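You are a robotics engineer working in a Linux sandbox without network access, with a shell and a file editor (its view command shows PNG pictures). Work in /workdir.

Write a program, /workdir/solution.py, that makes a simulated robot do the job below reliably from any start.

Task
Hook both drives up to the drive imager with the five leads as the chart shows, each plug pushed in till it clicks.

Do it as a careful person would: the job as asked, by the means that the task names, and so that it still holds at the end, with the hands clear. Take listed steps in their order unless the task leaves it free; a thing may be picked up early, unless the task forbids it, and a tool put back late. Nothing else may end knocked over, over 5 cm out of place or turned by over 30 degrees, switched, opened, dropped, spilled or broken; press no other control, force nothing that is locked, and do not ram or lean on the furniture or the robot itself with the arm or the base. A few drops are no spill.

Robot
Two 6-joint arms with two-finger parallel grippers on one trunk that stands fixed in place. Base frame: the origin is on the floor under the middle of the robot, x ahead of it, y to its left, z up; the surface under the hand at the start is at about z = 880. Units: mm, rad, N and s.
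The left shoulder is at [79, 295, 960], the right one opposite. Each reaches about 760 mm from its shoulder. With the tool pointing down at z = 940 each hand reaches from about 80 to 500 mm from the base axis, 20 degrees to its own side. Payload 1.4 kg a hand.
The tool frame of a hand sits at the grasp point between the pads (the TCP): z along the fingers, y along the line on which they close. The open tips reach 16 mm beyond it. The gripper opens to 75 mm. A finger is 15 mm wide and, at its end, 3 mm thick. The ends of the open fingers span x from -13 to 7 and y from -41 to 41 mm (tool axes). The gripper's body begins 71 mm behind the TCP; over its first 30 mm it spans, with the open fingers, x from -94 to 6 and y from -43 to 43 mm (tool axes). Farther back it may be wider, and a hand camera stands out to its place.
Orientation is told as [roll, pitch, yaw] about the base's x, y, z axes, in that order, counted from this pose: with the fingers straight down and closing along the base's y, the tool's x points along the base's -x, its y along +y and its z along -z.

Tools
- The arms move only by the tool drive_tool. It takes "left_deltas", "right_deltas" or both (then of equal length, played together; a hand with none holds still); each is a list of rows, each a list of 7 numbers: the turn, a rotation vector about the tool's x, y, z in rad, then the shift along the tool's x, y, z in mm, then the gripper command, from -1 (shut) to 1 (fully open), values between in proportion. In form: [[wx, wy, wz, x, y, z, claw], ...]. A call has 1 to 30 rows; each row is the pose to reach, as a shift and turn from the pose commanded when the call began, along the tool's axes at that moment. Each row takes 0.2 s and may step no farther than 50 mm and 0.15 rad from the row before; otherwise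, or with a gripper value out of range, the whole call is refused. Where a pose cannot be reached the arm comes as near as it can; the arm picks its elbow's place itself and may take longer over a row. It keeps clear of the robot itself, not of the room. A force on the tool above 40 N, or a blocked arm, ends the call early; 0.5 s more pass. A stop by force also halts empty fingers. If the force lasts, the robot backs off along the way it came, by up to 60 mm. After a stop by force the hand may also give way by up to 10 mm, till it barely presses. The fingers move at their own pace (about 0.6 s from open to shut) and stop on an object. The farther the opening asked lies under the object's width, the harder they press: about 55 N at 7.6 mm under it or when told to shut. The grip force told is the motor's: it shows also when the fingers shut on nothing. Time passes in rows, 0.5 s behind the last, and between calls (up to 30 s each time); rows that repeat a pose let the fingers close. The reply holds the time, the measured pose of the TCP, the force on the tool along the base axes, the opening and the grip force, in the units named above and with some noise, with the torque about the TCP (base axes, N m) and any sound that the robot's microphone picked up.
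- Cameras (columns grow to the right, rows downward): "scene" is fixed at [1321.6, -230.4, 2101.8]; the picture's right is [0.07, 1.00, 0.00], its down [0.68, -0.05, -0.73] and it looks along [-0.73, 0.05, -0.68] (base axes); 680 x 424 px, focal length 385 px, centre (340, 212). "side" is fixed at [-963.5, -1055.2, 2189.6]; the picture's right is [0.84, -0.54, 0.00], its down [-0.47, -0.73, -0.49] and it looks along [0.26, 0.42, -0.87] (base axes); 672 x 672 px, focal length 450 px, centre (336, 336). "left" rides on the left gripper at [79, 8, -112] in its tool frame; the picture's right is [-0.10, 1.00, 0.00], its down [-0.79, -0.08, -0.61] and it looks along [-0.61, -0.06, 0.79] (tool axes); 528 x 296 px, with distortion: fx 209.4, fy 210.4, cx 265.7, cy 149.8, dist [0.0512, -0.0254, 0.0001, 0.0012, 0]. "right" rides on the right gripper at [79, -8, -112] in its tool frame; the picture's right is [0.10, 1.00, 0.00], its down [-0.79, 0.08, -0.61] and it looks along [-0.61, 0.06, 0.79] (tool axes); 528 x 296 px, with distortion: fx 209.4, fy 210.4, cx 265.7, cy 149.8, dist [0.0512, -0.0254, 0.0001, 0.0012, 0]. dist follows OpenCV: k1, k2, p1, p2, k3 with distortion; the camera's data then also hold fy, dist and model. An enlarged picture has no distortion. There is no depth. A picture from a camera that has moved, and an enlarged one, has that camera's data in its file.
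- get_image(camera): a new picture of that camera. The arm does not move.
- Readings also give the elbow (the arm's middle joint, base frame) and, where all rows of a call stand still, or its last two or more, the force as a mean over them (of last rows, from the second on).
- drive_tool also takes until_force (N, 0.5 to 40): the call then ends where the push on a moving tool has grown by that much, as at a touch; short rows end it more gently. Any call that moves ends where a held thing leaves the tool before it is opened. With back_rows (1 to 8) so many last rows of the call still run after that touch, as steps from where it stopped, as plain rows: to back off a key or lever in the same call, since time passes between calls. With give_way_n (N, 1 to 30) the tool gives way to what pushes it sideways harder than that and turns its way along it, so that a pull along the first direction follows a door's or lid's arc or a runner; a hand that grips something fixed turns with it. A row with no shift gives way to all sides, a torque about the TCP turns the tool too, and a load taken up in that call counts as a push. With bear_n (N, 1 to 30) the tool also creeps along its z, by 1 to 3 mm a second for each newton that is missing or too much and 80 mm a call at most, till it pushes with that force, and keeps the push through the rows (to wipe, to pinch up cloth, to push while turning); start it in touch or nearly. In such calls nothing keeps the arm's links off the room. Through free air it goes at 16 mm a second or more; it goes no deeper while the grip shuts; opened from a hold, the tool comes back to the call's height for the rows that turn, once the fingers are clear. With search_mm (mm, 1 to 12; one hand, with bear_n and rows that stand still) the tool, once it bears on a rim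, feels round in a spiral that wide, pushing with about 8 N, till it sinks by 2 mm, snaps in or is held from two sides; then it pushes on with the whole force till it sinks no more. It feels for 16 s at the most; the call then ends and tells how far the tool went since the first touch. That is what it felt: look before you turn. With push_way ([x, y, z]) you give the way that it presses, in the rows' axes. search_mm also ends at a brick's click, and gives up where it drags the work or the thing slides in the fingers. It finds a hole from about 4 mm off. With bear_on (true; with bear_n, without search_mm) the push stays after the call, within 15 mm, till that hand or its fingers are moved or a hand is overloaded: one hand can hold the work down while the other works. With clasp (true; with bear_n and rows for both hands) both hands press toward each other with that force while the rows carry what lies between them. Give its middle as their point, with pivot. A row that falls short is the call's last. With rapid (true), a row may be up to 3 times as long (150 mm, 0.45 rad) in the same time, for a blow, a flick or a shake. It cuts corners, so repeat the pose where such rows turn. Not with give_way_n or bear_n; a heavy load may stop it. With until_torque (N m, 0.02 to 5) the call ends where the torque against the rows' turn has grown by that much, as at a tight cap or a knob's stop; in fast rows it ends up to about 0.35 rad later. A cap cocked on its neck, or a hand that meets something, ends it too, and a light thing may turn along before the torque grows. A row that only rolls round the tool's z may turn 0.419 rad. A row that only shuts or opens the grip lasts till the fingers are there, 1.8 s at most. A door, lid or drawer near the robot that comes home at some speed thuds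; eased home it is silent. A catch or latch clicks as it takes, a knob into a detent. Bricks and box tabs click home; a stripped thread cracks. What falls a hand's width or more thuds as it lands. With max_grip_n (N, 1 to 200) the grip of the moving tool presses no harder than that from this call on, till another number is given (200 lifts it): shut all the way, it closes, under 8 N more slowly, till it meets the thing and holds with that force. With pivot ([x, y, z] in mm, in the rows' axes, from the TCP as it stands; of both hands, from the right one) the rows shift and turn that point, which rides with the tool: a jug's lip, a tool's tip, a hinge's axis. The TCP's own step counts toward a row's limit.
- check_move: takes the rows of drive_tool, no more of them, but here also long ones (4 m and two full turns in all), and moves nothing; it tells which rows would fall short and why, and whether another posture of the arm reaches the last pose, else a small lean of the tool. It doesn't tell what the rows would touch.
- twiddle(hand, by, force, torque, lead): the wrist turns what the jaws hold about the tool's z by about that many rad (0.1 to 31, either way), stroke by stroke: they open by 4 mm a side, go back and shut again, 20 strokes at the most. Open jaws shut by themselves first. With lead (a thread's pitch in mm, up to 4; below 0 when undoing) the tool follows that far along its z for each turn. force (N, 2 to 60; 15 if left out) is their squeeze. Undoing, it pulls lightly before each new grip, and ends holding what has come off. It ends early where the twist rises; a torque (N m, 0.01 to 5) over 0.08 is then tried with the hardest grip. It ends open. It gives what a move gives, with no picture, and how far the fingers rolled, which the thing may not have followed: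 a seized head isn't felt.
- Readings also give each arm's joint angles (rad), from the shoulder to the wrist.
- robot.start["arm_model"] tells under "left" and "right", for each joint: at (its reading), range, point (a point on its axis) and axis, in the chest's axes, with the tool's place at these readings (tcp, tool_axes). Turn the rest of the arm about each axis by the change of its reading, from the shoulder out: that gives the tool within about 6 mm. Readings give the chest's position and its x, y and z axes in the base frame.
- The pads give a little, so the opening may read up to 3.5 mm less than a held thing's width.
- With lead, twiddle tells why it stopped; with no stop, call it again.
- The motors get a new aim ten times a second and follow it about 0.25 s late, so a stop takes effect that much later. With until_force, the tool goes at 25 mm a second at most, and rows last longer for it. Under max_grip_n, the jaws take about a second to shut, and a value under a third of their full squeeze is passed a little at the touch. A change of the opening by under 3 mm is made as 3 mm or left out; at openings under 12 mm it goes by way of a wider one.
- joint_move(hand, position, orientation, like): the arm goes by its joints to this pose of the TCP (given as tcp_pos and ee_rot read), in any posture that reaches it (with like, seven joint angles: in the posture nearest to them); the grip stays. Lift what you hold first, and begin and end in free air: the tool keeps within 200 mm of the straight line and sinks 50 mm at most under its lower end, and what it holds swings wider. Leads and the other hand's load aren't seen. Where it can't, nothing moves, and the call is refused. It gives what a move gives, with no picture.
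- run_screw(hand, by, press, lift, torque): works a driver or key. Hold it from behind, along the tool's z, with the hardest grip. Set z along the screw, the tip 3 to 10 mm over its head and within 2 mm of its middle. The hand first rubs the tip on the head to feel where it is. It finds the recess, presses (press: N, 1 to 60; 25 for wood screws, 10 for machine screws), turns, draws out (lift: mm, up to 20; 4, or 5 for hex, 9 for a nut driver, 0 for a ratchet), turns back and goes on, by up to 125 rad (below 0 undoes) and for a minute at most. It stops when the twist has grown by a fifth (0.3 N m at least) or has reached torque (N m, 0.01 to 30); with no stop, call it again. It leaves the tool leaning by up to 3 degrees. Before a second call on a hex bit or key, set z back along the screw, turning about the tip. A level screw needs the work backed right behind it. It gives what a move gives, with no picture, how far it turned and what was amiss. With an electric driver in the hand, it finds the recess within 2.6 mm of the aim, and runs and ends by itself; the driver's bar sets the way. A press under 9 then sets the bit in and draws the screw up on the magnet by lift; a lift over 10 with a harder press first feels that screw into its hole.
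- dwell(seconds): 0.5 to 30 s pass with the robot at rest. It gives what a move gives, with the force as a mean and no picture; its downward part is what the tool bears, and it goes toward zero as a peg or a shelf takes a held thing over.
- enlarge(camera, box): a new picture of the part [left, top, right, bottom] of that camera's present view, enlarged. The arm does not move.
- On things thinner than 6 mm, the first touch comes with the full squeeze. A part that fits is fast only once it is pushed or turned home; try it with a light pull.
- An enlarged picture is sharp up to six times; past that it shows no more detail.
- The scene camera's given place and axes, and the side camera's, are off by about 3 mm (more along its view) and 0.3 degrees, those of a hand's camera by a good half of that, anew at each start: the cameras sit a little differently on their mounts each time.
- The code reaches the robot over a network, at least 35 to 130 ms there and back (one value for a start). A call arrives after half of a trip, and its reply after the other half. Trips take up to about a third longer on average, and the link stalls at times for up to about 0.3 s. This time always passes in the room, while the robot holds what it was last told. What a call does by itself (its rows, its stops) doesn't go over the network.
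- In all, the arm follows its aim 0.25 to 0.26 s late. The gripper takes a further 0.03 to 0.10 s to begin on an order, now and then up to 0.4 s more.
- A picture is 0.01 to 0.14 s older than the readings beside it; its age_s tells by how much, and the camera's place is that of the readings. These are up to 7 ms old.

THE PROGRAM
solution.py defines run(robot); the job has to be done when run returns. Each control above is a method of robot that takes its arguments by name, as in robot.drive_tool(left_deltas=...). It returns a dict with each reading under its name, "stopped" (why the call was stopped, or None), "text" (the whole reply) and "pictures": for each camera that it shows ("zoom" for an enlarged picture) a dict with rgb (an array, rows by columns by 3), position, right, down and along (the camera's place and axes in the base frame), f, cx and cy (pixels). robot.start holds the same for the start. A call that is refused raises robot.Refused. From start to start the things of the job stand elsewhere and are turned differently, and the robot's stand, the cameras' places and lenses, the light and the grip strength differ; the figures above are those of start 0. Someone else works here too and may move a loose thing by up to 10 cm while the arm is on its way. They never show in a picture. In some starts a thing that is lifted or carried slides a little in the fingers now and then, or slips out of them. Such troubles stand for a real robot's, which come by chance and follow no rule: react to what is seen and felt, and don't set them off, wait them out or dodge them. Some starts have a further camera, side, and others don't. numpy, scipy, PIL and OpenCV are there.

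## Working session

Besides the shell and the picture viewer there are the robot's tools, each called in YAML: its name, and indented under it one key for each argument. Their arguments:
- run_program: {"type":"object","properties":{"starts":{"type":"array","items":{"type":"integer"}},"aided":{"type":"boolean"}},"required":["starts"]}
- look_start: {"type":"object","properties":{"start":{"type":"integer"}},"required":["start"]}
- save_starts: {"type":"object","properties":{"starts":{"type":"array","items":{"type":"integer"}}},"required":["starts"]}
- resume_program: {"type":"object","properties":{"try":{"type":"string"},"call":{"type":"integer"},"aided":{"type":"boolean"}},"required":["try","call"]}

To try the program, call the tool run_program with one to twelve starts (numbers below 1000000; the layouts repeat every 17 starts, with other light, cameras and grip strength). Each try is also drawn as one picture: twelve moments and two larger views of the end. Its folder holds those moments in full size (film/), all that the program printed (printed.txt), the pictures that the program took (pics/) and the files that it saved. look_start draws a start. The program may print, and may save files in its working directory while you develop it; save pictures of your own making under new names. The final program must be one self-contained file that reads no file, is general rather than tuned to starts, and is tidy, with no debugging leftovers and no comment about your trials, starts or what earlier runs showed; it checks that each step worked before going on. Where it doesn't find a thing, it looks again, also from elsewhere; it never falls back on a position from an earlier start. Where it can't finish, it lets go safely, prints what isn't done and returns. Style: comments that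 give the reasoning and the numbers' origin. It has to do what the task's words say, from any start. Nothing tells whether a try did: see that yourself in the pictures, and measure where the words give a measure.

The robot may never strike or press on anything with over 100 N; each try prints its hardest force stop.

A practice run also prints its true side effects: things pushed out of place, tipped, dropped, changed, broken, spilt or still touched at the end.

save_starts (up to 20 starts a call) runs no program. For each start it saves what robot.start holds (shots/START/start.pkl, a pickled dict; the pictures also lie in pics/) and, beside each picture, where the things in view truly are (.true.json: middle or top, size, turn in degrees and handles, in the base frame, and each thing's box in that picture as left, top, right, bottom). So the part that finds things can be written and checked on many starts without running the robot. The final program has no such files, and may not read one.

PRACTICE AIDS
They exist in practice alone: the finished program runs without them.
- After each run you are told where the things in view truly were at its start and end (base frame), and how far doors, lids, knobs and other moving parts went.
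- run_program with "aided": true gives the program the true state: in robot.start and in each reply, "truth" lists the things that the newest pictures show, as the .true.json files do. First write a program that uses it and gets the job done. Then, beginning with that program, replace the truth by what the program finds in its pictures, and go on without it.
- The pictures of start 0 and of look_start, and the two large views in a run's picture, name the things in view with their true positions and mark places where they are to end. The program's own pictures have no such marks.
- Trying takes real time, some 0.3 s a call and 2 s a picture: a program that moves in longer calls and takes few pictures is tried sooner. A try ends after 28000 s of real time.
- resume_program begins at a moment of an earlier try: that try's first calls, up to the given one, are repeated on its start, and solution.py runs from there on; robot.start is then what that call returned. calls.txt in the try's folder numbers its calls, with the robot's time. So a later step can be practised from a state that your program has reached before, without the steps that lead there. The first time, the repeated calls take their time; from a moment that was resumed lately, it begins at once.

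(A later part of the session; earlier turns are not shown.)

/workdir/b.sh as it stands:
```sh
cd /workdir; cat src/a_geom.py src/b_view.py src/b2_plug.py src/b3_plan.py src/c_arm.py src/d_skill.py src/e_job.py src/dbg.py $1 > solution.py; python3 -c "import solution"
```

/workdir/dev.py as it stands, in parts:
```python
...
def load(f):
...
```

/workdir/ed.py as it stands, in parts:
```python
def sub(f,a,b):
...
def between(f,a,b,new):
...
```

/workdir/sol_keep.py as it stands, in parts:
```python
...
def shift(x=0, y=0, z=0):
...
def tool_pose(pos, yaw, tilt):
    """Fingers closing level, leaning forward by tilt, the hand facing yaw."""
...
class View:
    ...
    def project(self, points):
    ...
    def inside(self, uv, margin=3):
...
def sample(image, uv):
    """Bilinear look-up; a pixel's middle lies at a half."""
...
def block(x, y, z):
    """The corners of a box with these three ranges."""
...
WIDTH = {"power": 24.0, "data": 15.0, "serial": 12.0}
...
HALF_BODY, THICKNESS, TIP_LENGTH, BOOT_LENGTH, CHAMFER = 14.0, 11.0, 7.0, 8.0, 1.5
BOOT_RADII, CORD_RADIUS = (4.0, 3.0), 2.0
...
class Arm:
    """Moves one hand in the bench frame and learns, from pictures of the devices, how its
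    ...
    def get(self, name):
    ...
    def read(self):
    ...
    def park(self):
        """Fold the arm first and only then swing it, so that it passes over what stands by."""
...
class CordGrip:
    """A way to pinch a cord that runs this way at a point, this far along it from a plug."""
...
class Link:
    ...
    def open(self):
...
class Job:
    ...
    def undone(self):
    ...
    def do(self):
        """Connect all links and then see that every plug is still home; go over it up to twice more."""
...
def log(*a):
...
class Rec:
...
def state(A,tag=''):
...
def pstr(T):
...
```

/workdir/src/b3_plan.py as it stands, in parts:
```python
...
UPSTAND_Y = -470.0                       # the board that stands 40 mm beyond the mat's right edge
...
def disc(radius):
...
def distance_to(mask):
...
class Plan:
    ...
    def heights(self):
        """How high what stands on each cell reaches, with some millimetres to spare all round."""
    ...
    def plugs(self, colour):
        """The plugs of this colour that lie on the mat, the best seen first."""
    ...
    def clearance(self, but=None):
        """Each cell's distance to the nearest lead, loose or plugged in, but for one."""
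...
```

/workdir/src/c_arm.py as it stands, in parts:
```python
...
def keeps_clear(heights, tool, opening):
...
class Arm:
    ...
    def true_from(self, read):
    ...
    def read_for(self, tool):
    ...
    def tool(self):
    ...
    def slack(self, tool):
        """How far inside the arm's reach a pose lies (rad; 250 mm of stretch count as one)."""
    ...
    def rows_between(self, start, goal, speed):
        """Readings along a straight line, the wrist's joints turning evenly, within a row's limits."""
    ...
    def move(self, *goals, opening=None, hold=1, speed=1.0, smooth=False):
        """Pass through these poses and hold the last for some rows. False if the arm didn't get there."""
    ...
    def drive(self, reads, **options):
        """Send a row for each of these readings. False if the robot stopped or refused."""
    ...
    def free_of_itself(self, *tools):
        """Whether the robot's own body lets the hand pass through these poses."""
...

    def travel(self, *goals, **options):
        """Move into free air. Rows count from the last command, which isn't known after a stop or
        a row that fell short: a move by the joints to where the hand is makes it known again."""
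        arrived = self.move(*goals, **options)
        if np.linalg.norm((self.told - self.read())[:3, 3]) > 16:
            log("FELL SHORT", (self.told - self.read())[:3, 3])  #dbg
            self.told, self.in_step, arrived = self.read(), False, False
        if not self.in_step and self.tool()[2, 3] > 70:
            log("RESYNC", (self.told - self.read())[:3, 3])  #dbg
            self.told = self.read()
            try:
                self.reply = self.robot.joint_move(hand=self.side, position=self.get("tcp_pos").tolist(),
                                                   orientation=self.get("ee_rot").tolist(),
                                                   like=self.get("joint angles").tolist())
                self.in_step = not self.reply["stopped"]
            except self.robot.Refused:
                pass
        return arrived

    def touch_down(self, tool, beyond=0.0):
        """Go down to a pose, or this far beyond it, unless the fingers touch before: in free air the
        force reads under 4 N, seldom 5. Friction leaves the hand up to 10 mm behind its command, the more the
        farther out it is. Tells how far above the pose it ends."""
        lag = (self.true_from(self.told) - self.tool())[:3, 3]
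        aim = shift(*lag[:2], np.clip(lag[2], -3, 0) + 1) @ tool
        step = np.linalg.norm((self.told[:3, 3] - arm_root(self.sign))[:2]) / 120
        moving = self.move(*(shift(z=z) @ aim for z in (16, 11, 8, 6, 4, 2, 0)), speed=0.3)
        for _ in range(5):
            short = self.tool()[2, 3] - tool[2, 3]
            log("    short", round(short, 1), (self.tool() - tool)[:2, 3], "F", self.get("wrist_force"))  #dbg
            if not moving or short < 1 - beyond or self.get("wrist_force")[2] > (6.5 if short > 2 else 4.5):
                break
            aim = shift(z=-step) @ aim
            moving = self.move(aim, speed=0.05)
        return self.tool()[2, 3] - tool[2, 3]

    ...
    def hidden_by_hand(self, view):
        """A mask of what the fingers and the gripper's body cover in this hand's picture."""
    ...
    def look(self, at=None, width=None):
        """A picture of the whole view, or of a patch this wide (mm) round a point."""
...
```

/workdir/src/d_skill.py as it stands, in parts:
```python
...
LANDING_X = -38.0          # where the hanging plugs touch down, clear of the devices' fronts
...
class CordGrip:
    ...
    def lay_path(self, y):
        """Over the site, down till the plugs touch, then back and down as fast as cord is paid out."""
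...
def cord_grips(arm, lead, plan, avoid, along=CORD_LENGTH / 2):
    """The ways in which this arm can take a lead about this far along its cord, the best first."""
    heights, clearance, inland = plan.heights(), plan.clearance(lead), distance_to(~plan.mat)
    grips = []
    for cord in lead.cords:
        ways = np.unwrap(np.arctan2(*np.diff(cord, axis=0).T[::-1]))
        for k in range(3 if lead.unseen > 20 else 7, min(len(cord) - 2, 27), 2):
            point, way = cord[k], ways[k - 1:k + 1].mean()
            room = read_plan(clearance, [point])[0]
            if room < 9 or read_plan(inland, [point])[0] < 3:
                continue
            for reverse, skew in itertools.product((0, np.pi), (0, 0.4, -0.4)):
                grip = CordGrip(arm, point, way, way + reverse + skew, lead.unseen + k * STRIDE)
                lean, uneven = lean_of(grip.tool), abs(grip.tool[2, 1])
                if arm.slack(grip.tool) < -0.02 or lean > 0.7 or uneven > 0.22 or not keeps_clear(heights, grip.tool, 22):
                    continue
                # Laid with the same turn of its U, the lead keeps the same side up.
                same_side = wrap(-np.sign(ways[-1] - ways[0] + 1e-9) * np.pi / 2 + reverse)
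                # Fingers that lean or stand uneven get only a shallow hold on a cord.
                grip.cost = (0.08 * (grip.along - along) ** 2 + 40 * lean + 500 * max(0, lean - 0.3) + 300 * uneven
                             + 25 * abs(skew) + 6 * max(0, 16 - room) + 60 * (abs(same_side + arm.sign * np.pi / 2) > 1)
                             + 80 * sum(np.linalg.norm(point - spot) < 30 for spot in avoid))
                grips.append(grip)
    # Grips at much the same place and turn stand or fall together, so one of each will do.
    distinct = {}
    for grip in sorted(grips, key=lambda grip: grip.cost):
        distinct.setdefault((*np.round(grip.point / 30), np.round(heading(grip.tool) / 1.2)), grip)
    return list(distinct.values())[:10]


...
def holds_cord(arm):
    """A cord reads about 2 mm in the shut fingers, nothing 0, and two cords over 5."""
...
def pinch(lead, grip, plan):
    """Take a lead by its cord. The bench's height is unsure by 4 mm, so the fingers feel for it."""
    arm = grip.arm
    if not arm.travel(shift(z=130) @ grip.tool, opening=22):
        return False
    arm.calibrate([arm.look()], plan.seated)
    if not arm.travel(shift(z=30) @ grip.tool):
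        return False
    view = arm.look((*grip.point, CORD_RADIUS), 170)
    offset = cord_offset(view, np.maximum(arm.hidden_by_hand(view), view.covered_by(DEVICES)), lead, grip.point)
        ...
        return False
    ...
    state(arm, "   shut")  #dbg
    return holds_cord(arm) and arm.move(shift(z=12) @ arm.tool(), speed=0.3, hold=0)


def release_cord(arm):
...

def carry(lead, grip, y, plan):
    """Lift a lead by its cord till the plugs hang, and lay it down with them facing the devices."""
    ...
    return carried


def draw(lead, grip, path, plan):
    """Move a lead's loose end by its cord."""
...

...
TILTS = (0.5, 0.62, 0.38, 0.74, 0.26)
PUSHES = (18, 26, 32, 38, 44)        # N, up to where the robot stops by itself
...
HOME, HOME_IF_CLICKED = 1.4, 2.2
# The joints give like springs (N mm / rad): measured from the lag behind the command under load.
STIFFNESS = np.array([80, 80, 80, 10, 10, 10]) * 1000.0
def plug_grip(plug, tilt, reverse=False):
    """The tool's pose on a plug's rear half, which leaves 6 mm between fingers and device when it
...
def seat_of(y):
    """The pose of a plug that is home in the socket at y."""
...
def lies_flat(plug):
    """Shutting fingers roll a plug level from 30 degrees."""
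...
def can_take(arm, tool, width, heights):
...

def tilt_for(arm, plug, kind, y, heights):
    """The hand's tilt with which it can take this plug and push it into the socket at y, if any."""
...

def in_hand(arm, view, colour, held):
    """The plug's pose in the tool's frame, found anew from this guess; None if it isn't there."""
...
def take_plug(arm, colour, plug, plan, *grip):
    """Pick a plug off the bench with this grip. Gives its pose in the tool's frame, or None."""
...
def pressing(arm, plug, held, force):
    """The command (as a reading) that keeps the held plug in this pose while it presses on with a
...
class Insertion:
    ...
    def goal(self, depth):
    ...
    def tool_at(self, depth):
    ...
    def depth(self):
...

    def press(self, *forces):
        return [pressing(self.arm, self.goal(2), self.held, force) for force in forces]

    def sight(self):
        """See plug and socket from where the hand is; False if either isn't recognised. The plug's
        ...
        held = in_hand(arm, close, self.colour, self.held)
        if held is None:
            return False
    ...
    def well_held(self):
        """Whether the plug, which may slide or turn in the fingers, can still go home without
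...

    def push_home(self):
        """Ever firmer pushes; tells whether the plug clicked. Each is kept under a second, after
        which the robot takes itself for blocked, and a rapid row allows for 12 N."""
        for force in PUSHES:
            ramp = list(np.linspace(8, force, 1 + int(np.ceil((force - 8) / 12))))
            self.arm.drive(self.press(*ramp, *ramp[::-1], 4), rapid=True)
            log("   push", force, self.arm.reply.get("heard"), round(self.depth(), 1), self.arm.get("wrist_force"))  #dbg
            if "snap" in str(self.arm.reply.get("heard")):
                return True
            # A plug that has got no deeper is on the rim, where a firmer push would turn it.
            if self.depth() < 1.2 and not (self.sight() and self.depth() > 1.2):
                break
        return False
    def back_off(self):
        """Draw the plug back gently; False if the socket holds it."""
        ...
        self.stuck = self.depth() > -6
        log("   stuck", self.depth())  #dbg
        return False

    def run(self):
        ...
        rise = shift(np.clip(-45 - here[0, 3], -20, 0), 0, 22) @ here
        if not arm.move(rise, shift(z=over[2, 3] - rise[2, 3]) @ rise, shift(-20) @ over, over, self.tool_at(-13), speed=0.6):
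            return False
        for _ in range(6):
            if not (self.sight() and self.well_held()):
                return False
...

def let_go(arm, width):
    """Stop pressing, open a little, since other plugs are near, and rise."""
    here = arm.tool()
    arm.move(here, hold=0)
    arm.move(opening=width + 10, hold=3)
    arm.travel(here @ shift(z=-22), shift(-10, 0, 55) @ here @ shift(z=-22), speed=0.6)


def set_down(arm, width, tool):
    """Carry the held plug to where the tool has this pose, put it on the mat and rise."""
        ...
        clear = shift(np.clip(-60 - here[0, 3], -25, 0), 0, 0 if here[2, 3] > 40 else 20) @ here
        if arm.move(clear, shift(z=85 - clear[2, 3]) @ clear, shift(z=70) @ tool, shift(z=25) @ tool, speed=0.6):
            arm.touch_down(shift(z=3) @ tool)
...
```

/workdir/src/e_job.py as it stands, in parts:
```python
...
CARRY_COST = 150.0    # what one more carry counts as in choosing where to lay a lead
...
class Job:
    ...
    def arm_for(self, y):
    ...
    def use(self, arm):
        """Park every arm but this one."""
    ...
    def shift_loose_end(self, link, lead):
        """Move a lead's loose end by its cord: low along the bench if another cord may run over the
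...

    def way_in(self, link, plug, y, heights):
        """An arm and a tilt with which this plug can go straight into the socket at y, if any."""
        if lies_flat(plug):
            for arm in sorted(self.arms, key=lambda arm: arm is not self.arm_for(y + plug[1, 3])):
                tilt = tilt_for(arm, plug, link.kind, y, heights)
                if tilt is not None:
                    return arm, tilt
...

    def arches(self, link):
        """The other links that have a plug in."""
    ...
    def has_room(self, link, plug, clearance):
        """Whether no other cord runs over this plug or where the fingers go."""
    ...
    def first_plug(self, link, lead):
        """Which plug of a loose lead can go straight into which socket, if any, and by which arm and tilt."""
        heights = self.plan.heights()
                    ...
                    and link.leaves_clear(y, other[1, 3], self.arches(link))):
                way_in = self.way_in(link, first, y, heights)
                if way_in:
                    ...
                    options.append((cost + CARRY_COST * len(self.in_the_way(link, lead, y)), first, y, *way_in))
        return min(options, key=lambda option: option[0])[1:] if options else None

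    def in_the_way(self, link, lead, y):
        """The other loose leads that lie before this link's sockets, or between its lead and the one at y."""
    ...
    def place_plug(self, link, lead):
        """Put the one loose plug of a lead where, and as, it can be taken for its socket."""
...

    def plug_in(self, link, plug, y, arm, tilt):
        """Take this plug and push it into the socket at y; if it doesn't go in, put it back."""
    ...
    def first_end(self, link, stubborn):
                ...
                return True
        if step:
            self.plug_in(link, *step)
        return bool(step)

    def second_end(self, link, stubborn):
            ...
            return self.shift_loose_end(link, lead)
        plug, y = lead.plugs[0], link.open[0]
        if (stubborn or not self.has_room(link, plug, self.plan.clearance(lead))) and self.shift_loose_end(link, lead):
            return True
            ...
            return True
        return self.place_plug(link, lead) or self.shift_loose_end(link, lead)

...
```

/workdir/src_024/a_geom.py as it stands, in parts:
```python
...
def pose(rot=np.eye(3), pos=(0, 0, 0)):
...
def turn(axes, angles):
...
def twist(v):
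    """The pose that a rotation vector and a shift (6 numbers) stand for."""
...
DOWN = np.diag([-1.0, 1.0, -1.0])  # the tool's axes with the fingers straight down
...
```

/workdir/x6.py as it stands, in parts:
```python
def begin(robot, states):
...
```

View /workdir/v/m.png

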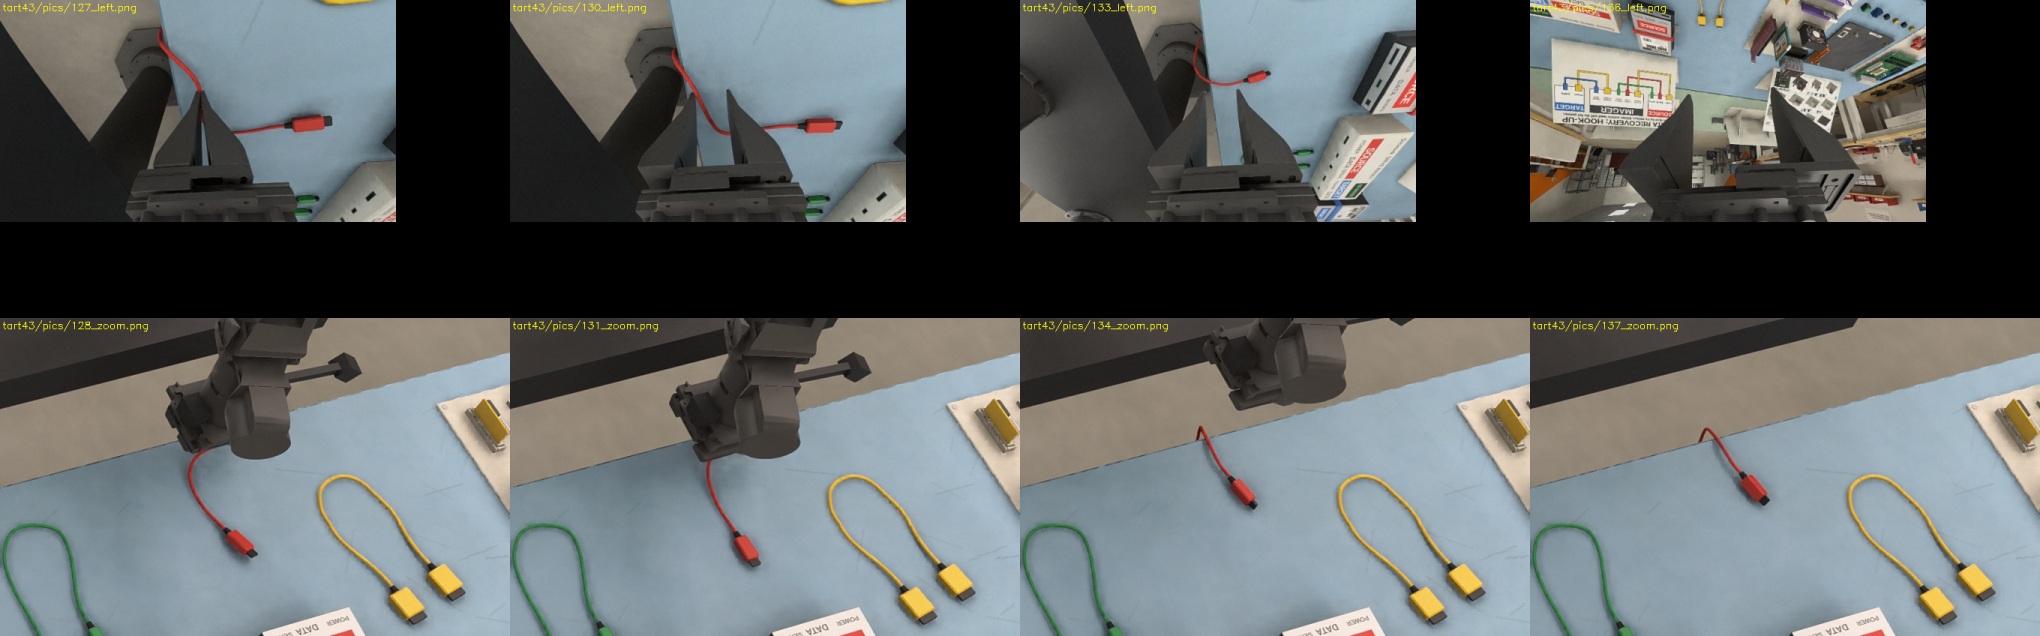

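```bash
cd /workdir && python3 pic.py runs/030_start39 2 1.1 92 96 98 p93
```

```text
['runs/030_start39/pics/113_zoom.png', 'runs/030_start39/pics/118_zoom.png', 'runs/030_start39/pics/120_zoom.png', 'runs/030_start39/plan093.png']
```

View /workdir/v/m.png

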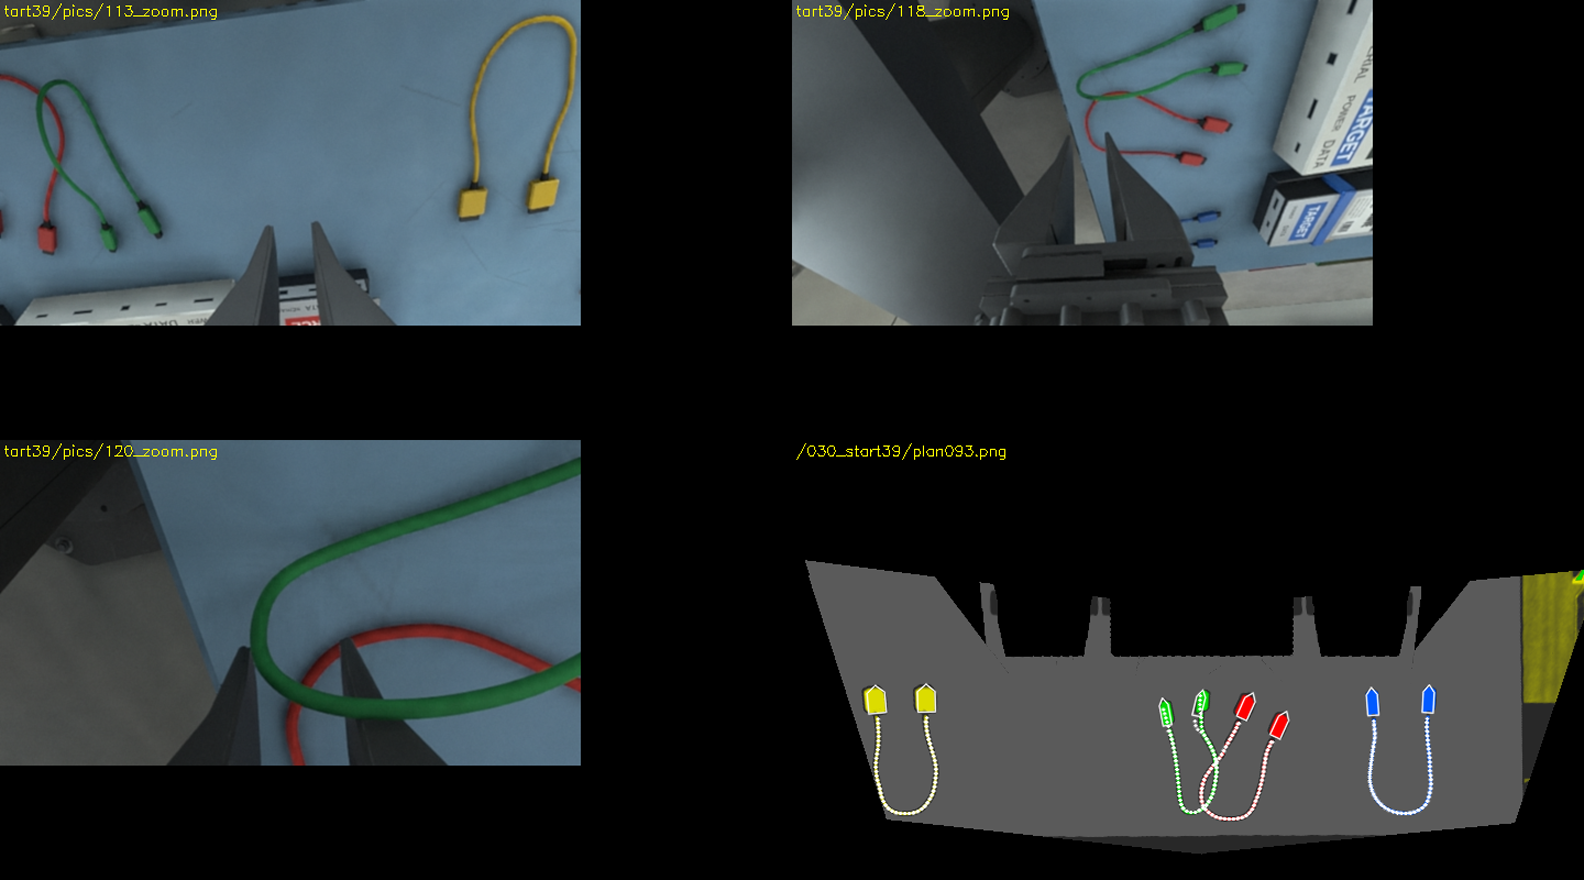

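```bash
cd /workdir && python3 - <<'E'
import sys,json,pickle,glob,numpy as np
exec(open('src/a_geom.py').read())
np.set_printoptions(suppress=True,precision=1,linewidth=200)
allv=[]
for run in sorted(glob.glob('runs/030_*')+glob.glob('runs/028_*')):
  S=pickle.load(open(run+'/start.pkl','rb')); R=[json.loads(l) for l in open(run+'/rec.jsonl')]; o=[]
  for side in('left','right'):
    rd=lambda r: pose(turn('xyz',r[side+'_ee_rot'])@DOWN,r[side+'_tcp_pos'])
    told=rd(S); ok=True; v=[]; jm=[]
    for i,r in enumerate(R):
        if r['call']=='joint_move' and r['kw']['hand']==side:
            told=pose(turn('xyz',r['kw']['orientation'])@DOWN,r['kw']['position']); ok=True; jm.append((r['r']['clock']-R[i-1]['r']['clock'],np.linalg.norm((told-rd(r['r']))[:3,3])))
        rows=r['kw'].get(side+'_deltas') if r['call']=='drive_tool' else None
        if rows:
            told=told@twist(np.array(rows[-1][:6])); T=rd(r['r'])
            if r['r']['stopped']: told=T; ok=False
            if ok and T[2,3]>812: v.append(np.linalg.norm((told-T)[:3,3]))
    o.append(str(np.percentile(v,[50,95,100]))+(' jm %s'%np.max(jm,0) if jm else ''))
  print(run[5:],*o)
E
```

```text
028_start17 [1.8 3.7 5. ] jm [0.8 0.3] [2.2 4.4 5.8]
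028_start18 [2.  4.3 5.8] jm [0.8 0.5] [3.1 5.3 7.1]
028_start19 [ 2.   5.3 11.4] jm [0.8 1.1] [2.3 4.5 7.3] jm [0.8 0.6]
028_start22 [2.8 5.5 7. ] jm [0.8 0.5] [2.9 6.2 6.8] jm [0.8 0.4]
028_start23 [1.6 3.6 4.4] jm [0.8 0.6] [1.4 2.6 3.1] jm [0.8 0.7]
028_start24 [1.9 4.1 5.3] jm [0.7 0.5] [2.1 4.  4.6]
028_start26 [2.1 4.9 6.5] jm [0.9 1.4] [2.  4.4 5.8] jm [0.8 0.4]
028_start27 [2.2 6.2 7.6] jm [0.8 0.6] [2.  3.7 5.2] jm [0.8 0.5]
028_start28 [2.9 5.  5.5] [2.3 4.3 5.2] jm [0.9 0.3]
028_start30 [1.6 3.  4.6] [1.5 3.1 4.1]
028_start31 [1.7 4.4 6.3] jm [0.9 0.2] [1.5 3.8 4.3] jm [0.8 0.4]
028_start33 [ 1.7  6.5 20.7] jm [0.8 0.6] [ 2.  14.3 14.8] jm [0.8 0.5]
030_start34 [2.3 4.  4.9] jm [0.8 0.4] [2.4 4.4 5. ] jm [0.9 0.6]
030_start37 [1.5 3.7 4.6] jm [0.8 0.8] [1.4 3.1 5.3] jm [0.9 0.5]
030_start38 [2.  4.1 4.8] jm [0.8 0.5] [2.  5.5 7. ]
030_start39 [1.8 3.6 4.2] jm [0.8 0.9] [2.3 6.3 7.9]
030_start42 [1.9 3.7 4.2] jm [0.8 0.1] [1.9 4.3 6.1] jm [0.8 0.6]
030_start43 [ 2.1 12.4 13.9] jm [0.9 0.8] [3.7 7.1 9.1]
030_start44 [2.5 6.6 8.9] jm [0.8 0.6] [1.9 4.7 5.3] jm [0.8 0.8]
030_start46 [2.2 4.7 5.1] jm [0.8 0.8] [2.  4.3 6.9] jm [0.8 0.5]
030_start47 [2.3 4.3 5.4] jm [0.9 0.4] [1.9 3.9 5.1] jm [0.8 0.3]
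030_start49 [1.5 3.7 4.4] jm [0.7 0.6] [1.7 4.4 5.9] jm [0.8 1.2]
030_start50 [ 2.   3.9 21.2] jm [0.9 1. ] [ 3.2  8.3 74.8] jm [0.8 0.4]
030_start53 [1.7 4.8 6. ] jm [0.8 0.7] [1.6 3.4 3.6] jm [0.8 1.1]
```

```bash
cd /workdir && cp -r src src_030 && cat ed.py && cat src/b3_plan.py | sed -n 1,75p
```

```text
def sub(f,a,b):
    s=open(f).read(); assert s.count(a)==1,(f,a,s.count(a)); open(f,'w').write(s.replace(a,b))
def between(f,a,b,new):
    s=open(f).read(); assert s.count(a)==1,(f,a,s.count(a)); i=s.index(a); j=s.index(b,i+1) if b else len(s); open(f,'w').write(s[:i]+new+s[j:])


# ---------------------------------------------------------------- what lies on the bench

CELL = 1.5
GRID = np.dstack(np.meshgrid(np.arange(-310, 290, CELL), np.arange(-520, 560, CELL), indexing="ij"))
COARSEST = 3.0                           # mm a pixel at which a cord can still be seen
CORD_LENGTH, STRIDE = 300.0, 6.0         # from boot to boot, and the step in which it is traced
UPSTAND_Y = -470.0                       # the board that stands 40 mm beyond the mat's right edge


def cells_in(x, y):
    """A mask of the plan's cells within these two ranges."""
    return (GRID[..., 0] > x[0]) & (GRID[..., 0] < x[1]) & (GRID[..., 1] > y[0]) & (GRID[..., 1] < y[1])


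def read_plan(plan, points):
    cells = (np.asarray(points)[..., :2] - GRID[0, 0]) / CELL
    return ndimage.map_coordinates(plan, np.moveaxis(cells, -1, 0), order=1, mode="nearest")


def disc(radius):
    return cv2.getStructuringElement(cv2.MORPH_ELLIPSE, (2 * round(radius / CELL) + 1,) * 2)


def distance_to(mask):
    return ndimage.distance_transform_edt(~mask) * CELL if mask.any() else np.full(mask.shape, 999.0)


class Loose:
    """A lead that isn't in at both ends: the plugs that are seen on the bench, and its cord as traced
    from each. Where no plug is seen, this much cord is unseen before the trace begins."""

    def __init__(self, colour, plugs, cords, unseen=0.0):
        self.colour, self.plugs, self.cords, self.unseen = colour, plugs, cords, unseen
        bodies = [apply(plug, [(x, y * WIDTH[KIND[colour]] / 2, 0) for x in (-14, 0, 18) for y in (-1, 0, 1)])
                  for plug in plugs]
        self.points = np.vstack([*cords, *(body[:, :2] for body in bodies)])
        self.middle = np.mean([plug[:2, 3] for plug in plugs] or [cords[0][0]], axis=0)

    def gap_to(self, points):
        return np.linalg.norm(np.asarray(points)[..., None, :2] - self.points, axis=-1).min(-1)

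    def lies_in(self, x, y):
        return np.any(np.all((self.points > (x[0], y[0])) & (self.points < (x[1], y[1])), axis=1))


class Plan:
    """The bench from above, put together from the sharpest pictures of each place."""

    def __init__(self, seated):
        self.seated = seated             # the corners of the plugs that are in their sockets
        self.views, self.source = [], np.zeros(GRID.shape[:2], int)
        self.grain = np.full(GRID.shape[:2], COARSEST, np.float32)
        self.maps = {name: np.zeros_like(self.grain) for name in (*HUE, "mat")}

    def add(self, view, hidden):
        hidden = cv2.dilate(np.maximum(hidden, view.covered_by(DEVICES + self.seated)), np.ones((5, 5)))
        for name in self.maps:
            view.maps[name] *= 1 - hidden
        points = apply(inv(view.camera), np.insert(GRID, 2, CORD_RADIUS, axis=2))
        uv = view.pixels(points)
        seen = view.inside(uv) & (points[..., 2] > 20) & (sample(hidden, uv) < 0.5)
        grain = np.sqrt(np.maximum(points[..., 2], 0) ** 3 / view.camera[2, 3]) / view.f
        # A plug is cut off at a picture's border, so another picture is preferred there.
        grain = np.minimum(grain + 1.0 * (distance_to(~seen) < 25), np.maximum(grain, COARSEST - 0.1))
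        better = seen & (grain < self.grain)
        self.grain[better], self.source[better] = grain[better], len(self.views)
        for name, plan in self.maps.items():
            plan[better] = sample(view.maps[name], uv)[better]
        self.views.append(view)
        self.seen = self.grain < COARSEST
        # The mat with the leads on it: 25 mm fill even two plugs side by side; its rim is left out.
        bare = np.uint8((self.maps["mat"] > 0.5) | ~self.seen)
        self.mat = self.seen & (cv2.erode(cv2.dilate(bare, disc(25)), disc(29)) > 0)
```

```bash
cd /workdir && python3 - <<'E'
from ed import *
f='src/c_arm.py'
between(f,'    def travel(self','    def touch_down','''    def lag(self):
        return np.linalg.norm((self.told - self.read())[:3, 3])

    def catch_up(self):
        """Rows count from the last command. That isn't known after a stop, nor after a row that fell
        short, of which only a lag beyond the 6 mm that friction leaves in free air tells. A move by
        the joints to where the hand is makes it known again."""
        if self.lag() > 6 or not self.in_step:
            log("RESYNC", (self.told - self.read())[:3, 3], self.in_step)  #dbg
            self.told, self.in_step = self.read(), False
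            try:
                self.reply = self.robot.joint_move(hand=self.side, position=self.get("tcp_pos").tolist(),
                                                   orientation=self.get("ee_rot").tolist(),
                                                   like=self.get("joint angles").tolist())
                self.in_step = not self.reply["stopped"]
                if self.lag() > 2 or not self.in_step: log("RESYNC MOVED", self.lag(), self.reply["stopped"])  #dbg
            except self.robot.Refused:
                log("RESYNC REFUSED", sys.exc_info()[1])  #dbg
                pass

    def travel(self, *goals, **options):
        """Move into free air. False if the hand was stopped or ends far from its goal."""
        arrived = self.move(*goals, **options) and self.lag() < 16
        if self.lag() >= 16: log("FELL SHORT", (self.told - self.read())[:3, 3])  #dbg
        self.catch_up()
        return arrived

''')
f='src/d_skill.py'
sub(f,'''    heights, clearance, inland = plan.heights(), plan.clearance(lead), distance_to(~plan.mat)
''','''    heights, clearance, inland = plan.heights(), plan.clearance(lead), distance_to(~plan.mat)
    looming = cv2.dilate(heights, disc(8))      # seen from near, the cord may lie that far from the plan's
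''')
sub(f,'''                             + 80 * sum(np.linalg.norm(point - spot) < 30 for spot in avoid))''',
'''                             + 100 * (not keeps_clear(looming, grip.tool, 22))
                             + 80 * sum(np.linalg.norm(point - spot) < 30 for spot in avoid))''')
sub(f,'''    return holds_cord(arm) and arm.move(shift(z=12) @ arm.tool(), speed=0.3, hold=0)
''','''    lifted = holds_cord(arm) and arm.move(shift(z=12) @ arm.tool(), speed=0.3, hold=0)
    arm.catch_up()
    return lifted
''')
between(f,'def carry(lead','def draw(lead','''def over_the_edge(arm, colour):
    """Whether the cord that the hand has laid down runs toward the bench's front edge: a strip of
    14 mm there, 20 mm behind the fingers, then shows some 60 square mm of it."""
    view = arm.look()
    uv = view.project(block(np.arange(-256, -242), arm.tool()[1, 3] + np.arange(-130, 130), (CORD_RADIUS,)))
    area = np.sum(view.inside(uv) & (sample(view.maps[colour] * (1 - arm.hidden_by_hand(view)), uv) > 0.5))
    log("   over the edge", area)  #dbg
    return area > 30


def carry(lead, grip, y, plan):
    """Lift a lead by its cord till the plugs hang, and lay it down with them facing the devices. A plug
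    that topples the wrong way goes over the front edge and would draw the lead after it, so it is
    lifted again before the fingers open."""
    arm, path = grip.arm, grip.lay_path(y)
    # Rising toward the plugs lifts them from where they lie instead of dragging them.
    over = grip.point + 0.7 * (lead.middle - grip.point) * (lead.middle[0] < LANDING_X + 30)
    top = tool_pose((over[0], max(over[1], UPSTAND_Y + 125), path[0][2, 3]), -arm.sign * np.pi / 2, 0)
    carried = pinch(lead, grip, plan)
    for lift in [[shift(z=25) @ arm.tool(), top]] + [[shift(z=60) @ path[-1]]] * 2:
        carried = carried and arm.move(*lift, *path[:2], speed=0.6, smooth=True) and holds_cord(arm)
        arm.catch_up()
        carried = carried and arm.move(*path[2:], speed=0.5)
        state(arm, "   laid")  #dbg
        if not (carried and holds_cord(arm) and over_the_edge(arm, lead.colour)):
            break
    release_cord(arm)
    return carried


''')
between(f,'def tilt_for(','def in_hand','''def tilts_for(arm, plug, kind, y, heights):
    """The hand's tilts with which it can take this plug and push it into the socket at y."""
    return (tilt for tilt in TILTS if can_take(arm, plug_grip(plug, tilt), WIDTH[kind], heights)
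            and arm.slack(plug_grip(seat_of(y), tilt)) > 0.05)


''')
sub(f,'''    def press(self, *forces):
        return [pressing(self.arm, self.goal(2), self.held, force) for force in forces]
''','''    def press(self, depth, *forces):
        return [pressing(self.arm, self.goal(depth), self.held, force) for force in forces]
''')
between(f,'    def push_home(self)','            # A plug that has got no deeper','''    def push_home(self):
        """Ever firmer pushes; tells whether the plug clicked. Each is kept under a second, after
        which the robot takes itself for blocked, and a rapid row allows for 12 N. They ease off to a
        light push at the seat: the latch has 2 mm of play, by which any pull would draw the plug back."""
        for force in PUSHES:
            ramp = list(np.linspace(8, force, 1 + int(np.ceil((force - 8) / 12))))
            self.arm.drive(self.press(2, *ramp, *ramp[:0:-1]) + self.press(TIP_LENGTH, 3, 2), rapid=True)
            log("   push", force, self.arm.reply.get("heard"), round(self.depth(), 1), self.arm.get("wrist_force"))  #dbg
            if "snap" in str(self.arm.reply.get("heard")):
                self.arm.drive(self.press(TIP_LENGTH, 10, 10, 2), rapid=True)
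                return True
''')
sub(f,'''        log("   stuck", self.depth())  #dbg
''','''        log("   stuck", self.depth())  #dbg
        self.arm.move(self.arm.tool(), hold=0)
''')
between(f,'        if not arm.move(rise, shift(z=over','def let_go','''        arm.travel(rise, speed=0.6, hold=0)
        if not arm.move(shift(z=over[2, 3] - rise[2, 3]) @ rise, shift(-20) @ over, over, self.tool_at(-13), speed=0.6):
            return False
        spots = list(MOUTH_SPOTS)
        for _ in range(8):
            if not (spots and self.sight() and self.well_held()):
                return False
            # One unbroken run: started anew, the joints stick and jump. It ends leaning on with 4 N.
            rows = arm.rows_between(arm.true_from(arm.told), self.tool_at(-12), 0.5)
            arm.drive(rows + [arm.read_for(self.tool_at(d)) for d in (-9, -6, -3, 0, 2)] + self.press(2, 1, 2.5, 4, 4))
            if self.sight():
                miss = self.miss
                if self.depth() > -2.5 and min(np.abs(miss).max(), np.abs(miss - spots[0]).max()) < 1.4:
                    if self.push_home():
                        arm.aim = (arm.aim + self.aim) / 2
                        return True
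                    spots = [spot for spot in spots if np.abs(miss - spot).max() > 0.7] or list(MOUTH_SPOTS)
                self.aim = np.clip(self.aim - 0.7 * np.clip(miss - spots[0], -4, 4), -6, 6)
            # The joints' friction accounts for 10 mm at most: beyond that, the cord is caught.
            if not self.back_off() or np.abs(self.miss).max() > 10:
                return False
        return False


''')
sub(f,'''            if not (spots and self.sight() and''','''            if not (self.sight() and''')
sub(f,'''# The joints give like springs''','''# A socket takes a plug from 1.3 mm off, and a picture may be as far out: so where the plug stays on
# the rim though it seems to be right, the spots round that are tried.
MOUTH_SPOTS = ((0, 0), (1.2, 0), (-1.2, 0), (0, 1.2), (0, -1.2))
# The joints give like springs''')
between(f,'def let_go','def set_down','''def let_go(arm, width):
    """Open only a little, since other plugs are near, and rise."""
    here = arm.tool()
    arm.move(opening=width + 10, hold=3)
    arm.travel(here @ shift(z=-22), shift(-10, 0, 55) @ here @ shift(z=-22), speed=0.6)


''')
sub(f,"if arm.move(clear, shift(z=85","if arm.travel(clear, shift(z=85")
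f='src/e_job.py'
between(f,'    def way_in(self','    def arches','''    def way_in(self, link, plug, y, heights):
        """An arm with which this plug can go straight into the socket at y, if any."""
        arms = sorted(self.arms, key=lambda arm: arm is not self.arm_for(y + plug[1, 3]))
        return next((arm for arm in arms if lies_flat(plug) and any(tilts_for(arm, plug, link.kind, y, heights))), None)

''')
sub(f,"and by which arm and tilt.","and by which arm.")
between(f,'                way_in = self.way_in(link, first, y, heights)','        return min(options, key=lambda option: option[0])[1:]','''                arm = self.way_in(link, first, y, heights)
                if arm:
                    cost = span + 100 * (arm is not self.arm_for(link.middle))
                    options.append((cost + CARRY_COST * len(self.in_the_way(link, lead, y)), first, y, arm))
''')
sub(f,'''    def in_the_way(self''','''    def any_plug(self, link, lead):
        """The like for a lead that can't be laid anew, as when one end hangs over the bench's edge,
        or that has one plug in: any plug that can go into the open socket nearest to it."""
        for plug in lead.plugs:
            y = min(link.open, key=lambda y: abs(y - plug[1, 3]))
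            arm = self.way_in(link, plug, y, self.plan.heights())
            if arm:
                return plug, y, arm
        return None

    def in_the_way(self''')
between(f,'    def plug_in(self','        if held is None:','''    def plug_in(self, link, plug, y, arm):
        """Take this plug and push it into the socket at y; if it doesn't go in, put it back."""
        link.misses += 1
        tilts = list(tilts_for(self.use(arm), plug, link.kind, y, self.plan.heights()))
        tilt = next((tilt for tilt in tilts if arm.free_of_itself(shift(z=100) @ plug_grip(plug, tilt), plug_grip(plug, tilt))),
                    tilts[0])
        log("PLUG", link.colour, pstr(plug), "to", y, arm.side, "tilt", tilt)  #dbg
        held = take_plug(arm, link.colour, plug, self.plan, tilt)
''')
sub(f,'''        if step:
            self.plug_in(link, *step)
        return bool(step)
''','''        step = step or self.any_plug(link, lead)
        if step:
            self.plug_in(link, *step)
        return bool(step)
''')
between(f,'''        plug, y = lead.plugs[0], link.open[0]
''','        return self.place_plug(link, lead) or','''        covered = not self.has_room(link, lead.plugs[0], self.plan.clearance(lead))
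        if (stubborn or covered) and self.shift_loose_end(link, lead):
            return True
        step = self.any_plug(link, lead)
        if step:
            self.plug_in(link, *step)
            return True
''')
E
sed -n 75,174p src/b3_plan.py; sh b.sh
```

```text
        self.mat = self.seen & (cv2.erode(cv2.dilate(bare, disc(25)), disc(29)) > 0)

    def heights(self):
        """How high what stands on each cell reaches, with some millimetres to spare all round."""
        tall = self.seen & ~self.mat & cells_in((-200, 999), (UPSTAND_Y + 50, 999))
        heights = np.where(tall | (GRID[..., 1] < UPSTAND_Y), 340.0, 0.0).astype(np.float32)
        for corners in DEVICES + self.seated:
            x, y, z = np.sort(corners, axis=0)[[0, -1]].T
            heights = np.maximum(heights, np.float32(z[1] + 9) * cells_in(x, y))
        return cv2.dilate(heights, disc(4))

    def plugs(self, colour):
        """The plugs of this colour that lie on the mat, the best seen first."""
        # Only a plug's body holds a disc of 4.2 mm radius: the cords are 4 mm thick.
        room = distance_to(self.maps[colour] * self.mat < 0.5)
        found = []
        for _ in range(8):
            cell = np.unravel_index(room.argmax(), room.shape)
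            if room[cell] < 4.2:
                break
            near, view = np.linalg.norm(GRID - GRID[cell], axis=2) < 14, self.views[self.source[cell]]
            middle = view.project(np.append(GRID[near & (room > 0.8 * room[cell])].mean(0), CORD_RADIUS))
            plug, share = plug_at(view, colour, view.on_level(middle, THICKNESS / 2))
            room[near] = 0
            if share > 0.55 and all(np.linalg.norm((plug - other)[:3, 3]) > 8 for _, other in found):
                found.append((share, plug))
                room[np.linalg.norm(GRID - plug[:2, 3], axis=2) < 16] = 0
        return [plug for _, plug in sorted(found, key=lambda pair: -pair[0])]

    def follow(self, colour, plug):
        """The cord from this plug's boot on, as far as it can be seen: the best of many paths
        that grow by a stride at a time, keep to its colour and bend little."""
        ridge = np.where(self.mat, np.minimum(cv2.GaussianBlur(self.maps[colour], (0, 0), 0.8), 0.8) - 0.15, -0.03)
        paths = apply(plug, [[(-HALF_BODY - BOOT_LENGTH, 0, 0)]])[..., :2]
        ways, scores, bends = np.array([heading(plug) + np.pi]), np.zeros(1), np.linspace(-0.4, 0.4, 9)
        best = 0.0, paths[0]
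        for _ in range(int(CORD_LENGTH / STRIDE)):
            ways = (ways[:, None] + bends).ravel()
            parent = np.repeat(np.arange(len(paths)), len(bends))
            step = STRIDE * np.c_[np.cos(ways), np.sin(ways)]
            ends = paths[parent, -1] + step
            scores = ((scores[:, None] - 1.5 * bends**2).ravel()
                      + (read_plan(ridge, ends) + read_plan(ridge, ends - step / 2)) / 2)
            order = np.argsort(-scores)
            _, first = np.unique(np.round(np.c_[ends / 2, ways / 0.15])[order], axis=0, return_index=True)
            keep = order[np.sort(first)[:300]]
            paths = np.append(paths[parent[keep]], ends[keep, None], axis=1)
            ways, scores = ways[keep], scores[keep]
            if scores[0] > best[0]:
                best = scores[0], paths[0]
        return best[1]

    def loose(self, colour):
        """The leads of this colour that have a plug on the mat."""
        traced = [(plug, self.follow(colour, plug)) for plug in self.plugs(colour)]
        for k, (plug, cord) in enumerate(traced):
            if len(cord) < 4:        # a boot and a tip look alike where something hides the cord
                plug = plug @ pose(turn("y" if abs(plug[2, 1]) > 0.7 else "z", np.pi))
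                traced[k] = max(traced[k], (plug, self.follow(colour, plug)), key=lambda t: len(t[1]))
        traced.sort(key=lambda t: -len(t[1]))
        # Two plugs are of one lead if the cords traced from them meet, the more so at their boots.
        pairs = []
        for i, k in itertools.combinations(range(len(traced)), 2):
            gaps = np.linalg.norm(traced[i][1][:, None] - traced[k][1], axis=2)
            if gaps.min() < 60:
                pairs.append((gaps.min() + 0.2 * (gaps[0].min() + gaps[:, 0].min()), (i, k)))
        leads, free = [], set(range(len(traced)))
        for group in [pair for _, pair in sorted(pairs)] + [(k,) for k in sorted(free)]:
            if free.issuperset(group):
                free.difference_update(group)
                leads.append(Loose(colour, *zip(*(traced[k] for k in group))))
        return leads

    def trailing(self, colour, plug):
        """The lead that has this plug in a socket, from its cord alone; None if too little of it shows.
        It stands above the bench, so the plan has it displaced and enlarged."""
        view = self.views[0]
        cord = self.follow(colour, pose(plug[:3, :3], view.on_level(view.project(plug[:3, 3]), CORD_RADIUS)))
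        seen = STRIDE * (len(cord) - 1) * (1 - SOCKET_Z / view.camera[2, 3])
        return Loose(colour, [], [cord[::-1]], max(0, CORD_LENGTH - seen)) if seen > CORD_LENGTH / 2 else None

    def clearance(self, but=None):
        """Each cell's distance to the nearest lead, loose or plugged in, but for one."""
        taken = np.zeros(GRID.shape[:2], bool)
        for colour in HUE:
            cells = (self.maps[colour] > 0.3) & self.mat
            if but and colour == but.colour:
                cells[cells] = but.gap_to(GRID[cells]) > 16
            taken |= cells
        for corners in self.seated:
            taken |= cells_in(*np.sort(corners, axis=0)[[0, -1]].T[:2])
        return distance_to(taken)

    def lies_on(self, upper, lower):
        """Whether one lead hides more of another, along that one's middle line, than the other way round."""
        def hides(a, b):
            line = np.vstack([cord[:-1] + np.diff(cord, axis=0) * t for cord in b.cords for t in np.arange(4) / 4])
            line = line[a.gap_to(line) < 8]
            return np.clip(read_plan(self.maps[a.colour] - self.maps[b.colour], line) - 0.2, 0, 1).sum()
        return hides(upper, lower) > 0.3 + hides(lower, upper)
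```

```bash
cd /workdir && grep -n "class View" -A32 src/b_view.py | head -60; python3 - <<'E'
import json
V=[json.loads(l) for l in open('/workdir/runs/030_start43/views.jsonl')]
print([ (v['n'],v['mat']) for v in V if v['n']==92])
E
cat > x7.py <<'E'
def run(robot):
    robot = Rec(robot)
    robot.start = dict(robot.start)
    first = {s: robot.get_image(camera=s) for s in ("left", "right")}
    robot.start["pictures"] = {s: first[s]["pictures"][s] for s in first}
    arm = Arm(robot, "left"); arm.errors[6:9] = 482.5, 9, 739.4; arm.opening = 0; arm.in_step = False
    import json as J
    arm.mat = np.array(MAT)
    print(over_the_edge(arm, "red"))
    arm.catch_up()
    path = CordGrip(arm, np.array([-213., 291]), 0, -1.57, 150).lay_path(252)
    for lift in [[shift(z=60) @ path[-1]]] * 2:
        carried = arm.move(*lift, *path[:2], speed=0.6, smooth=True) and holds_cord(arm)
        arm.catch_up()
        carried = carried and arm.move(*path[2:], speed=0.5)
        state(arm, "   laid")
        print(carried, over_the_edge(arm, "red"))
    release_cord(arm); arm.look(); arm.park()
E
```

```text
5:class View:
6-    """An enlarged (hence undistorted) picture and the pose of its camera."""
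7-
8-    def __init__(self, picture, camera, mat=None):
9-        self.rgb = picture["rgb"].astype(np.float32)
10-        self.f, self.centre = picture["f"], np.array([picture["cx"], picture["cy"]])
11-        self.size = np.array(self.rgb.shape[1::-1])
12-        self.camera = camera
13-        self.soft = cv2.GaussianBlur(self.rgb, (0, 0), 0.7)
14-        self.mat = mat_hue(self.soft) if mat is None else mat
15-        self.maps = colour_maps(self.soft, self.mat)
16-
17-    def pixels(self, in_camera):
18-        return self.centre + self.f * in_camera[..., :2] / np.maximum(in_camera[..., 2:], 1.0)
19-
20-    def project(self, points):
21-        return self.pixels(apply(inv(self.camera), points))
22-
23-    def on_level(self, uv, z):
24-        """Where these pixels' rays meet the level z; nowhere (nan) if they don't."""
25-        rays = np.append((uv - self.centre) / self.f, np.ones(uv.shape[:-1] + (1,)), axis=-1)
26-        rays = rays @ self.camera[:3, :3].T
27-        depth = (z - self.camera[2, 3]) / np.where(rays[..., 2:] < -0.05, rays[..., 2:], np.nan)
28-        return self.camera[:3, 3] + rays * depth
29-
30-    def covered_by(self, solids):
31-        """A mask of the pixels that these convex solids (their corners) fill."""
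32-        mask = np.zeros(self.size[::-1], np.uint8)
33-        for corners in solids:
34-            points = apply(inv(self.camera), corners)
35-            if points[:, 2].max() > 1:
36-                uv = np.clip(self.pixels(points), -9999, 9999).astype(np.int32)
37-                cv2.fillConvexPoly(mask, cv2.convexHull(uv), 1)
[(92, [-0.1516338288784027, 0.07100209593772888])]
```

```bash
cd /workdir && sed -i 's/np.array(MAT)/np.array([-0.1516,0.071])/' x7.py && sh b.sh x7.py
```

```text
(no output)
```

resume_program:
  try: "030_start43"
  call: 102

```text
start 43: the program ran to its end; ended at 215 s after 14 calls; force stops 0; side effects: none; picture: runs/036_start43/film.png
truly, at the start (base frame, mm): red data lead middle [260.0, -65.0, 743.0]; red data plug middle [355.0, -46.0, 745.0], turned -96.0 degrees; red data plug middle [350.0, -101.0, 745.0], turned -95.0 degrees; yellow power lead middle [386.0, 374.0, 743.0]; yellow power plug middle [470.0, 421.0, 745.0], turned -78.0 degrees; yellow power plug middle [482.0, 367.0, 745.0], turned -78.0 degrees; green serial lead middle [341.0, 2.0, 743.0]; green serial plug middle [430.0, 31.0, 745.0], turned -84.0 degrees; green serial plug middle [436.0, -24.0, 745.0], turned -84.0 degrees; yellow power lead middle [409.0, -343.0, 743.0]; yellow power plug middle [501.0, -313.0, 745.0], turned -89.0 degrees; yellow power plug middle [502.0, -369.0, 745.0], turned -89.0 degrees; blue data lead middle [322.0, 135.0, 743.0]; blue data plug middle [418.0, 139.0, 745.0], turned -104.0 degrees; blue data plug middle [405.0, 85.0, 745.0], turned -104.0 degrees
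truly, at the end (base frame, mm): red data lead middle [312.0, 276.0, 745.0]; red data plug middle [399.0, 233.0, 746.0], turned 90.0 degrees; red data plug middle [408.0, 309.0, 745.0], turned 89.0 degrees; yellow power lead middle [386.0, 376.0, 743.0]; yellow power plug middle [470.0, 421.0, 745.0], turned -78.0 degrees; yellow power plug middle [482.0, 367.0, 745.0], turned -79.0 degrees; green serial lead middle [341.0, 4.0, 743.0]; green serial plug middle [430.0, 31.0, 745.0], turned -84.0 degrees; green serial plug middle [436.0, -24.0, 745.0], turned -85.0 degrees; yellow power lead middle [409.0, -343.0, 743.0]; yellow power plug middle [501.0, -313.0, 745.0], turned -89.0 degrees; yellow power plug middle [502.0, -369.0, 745.0], turned -89.0 degrees; blue data lead middle [310.0, -247.0, 743.0]; blue data plug middle [393.0, -212.0, 745.0], turned -89.0 degrees; blue data plug middle [411.0, -268.0, 745.0], turned -87.0 degrees; plug-in power module middle [320.0, 573.0, 763.0], turned -90.0 degrees
True
True False
True False
```

```bash
cd /workdir && cut -c1-160 runs/036_start43/log.txt; cat > x7.py <<'E'
def run(robot):
    robot, job = begin(robot, [])
    job.do()
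    job.use(None)
    log("RESULT", job.undone())
    print(len(job.undone()))
E
cat x6.py x7.py > x9.py; sh b.sh x9.py
```

```text
   over the edge 112
RESYNC [0. 0. 0.] False
6    laid left [-222.   259.1   21.9] [-90.   -0.1   0.1] cmd-read [-0.   0.9 -0.9] dq [-3  5  0 -2  1 -3] F [-0.4  0.4  1.1] M [-0.04  0.05 -0.02] w 1.9 59.1  
   over the edge 0
9    laid left [-220.1  260.9   22.4] [-90.1  -0.1   0.2] cmd-read [-1.9 -0.9 -1.4] dq [ 8  5  4 -5  1 10] F [1.  0.4 0.7] M [-0.02 -0.01  0.01] w 1.8 59.4  
   over the edge 0
```

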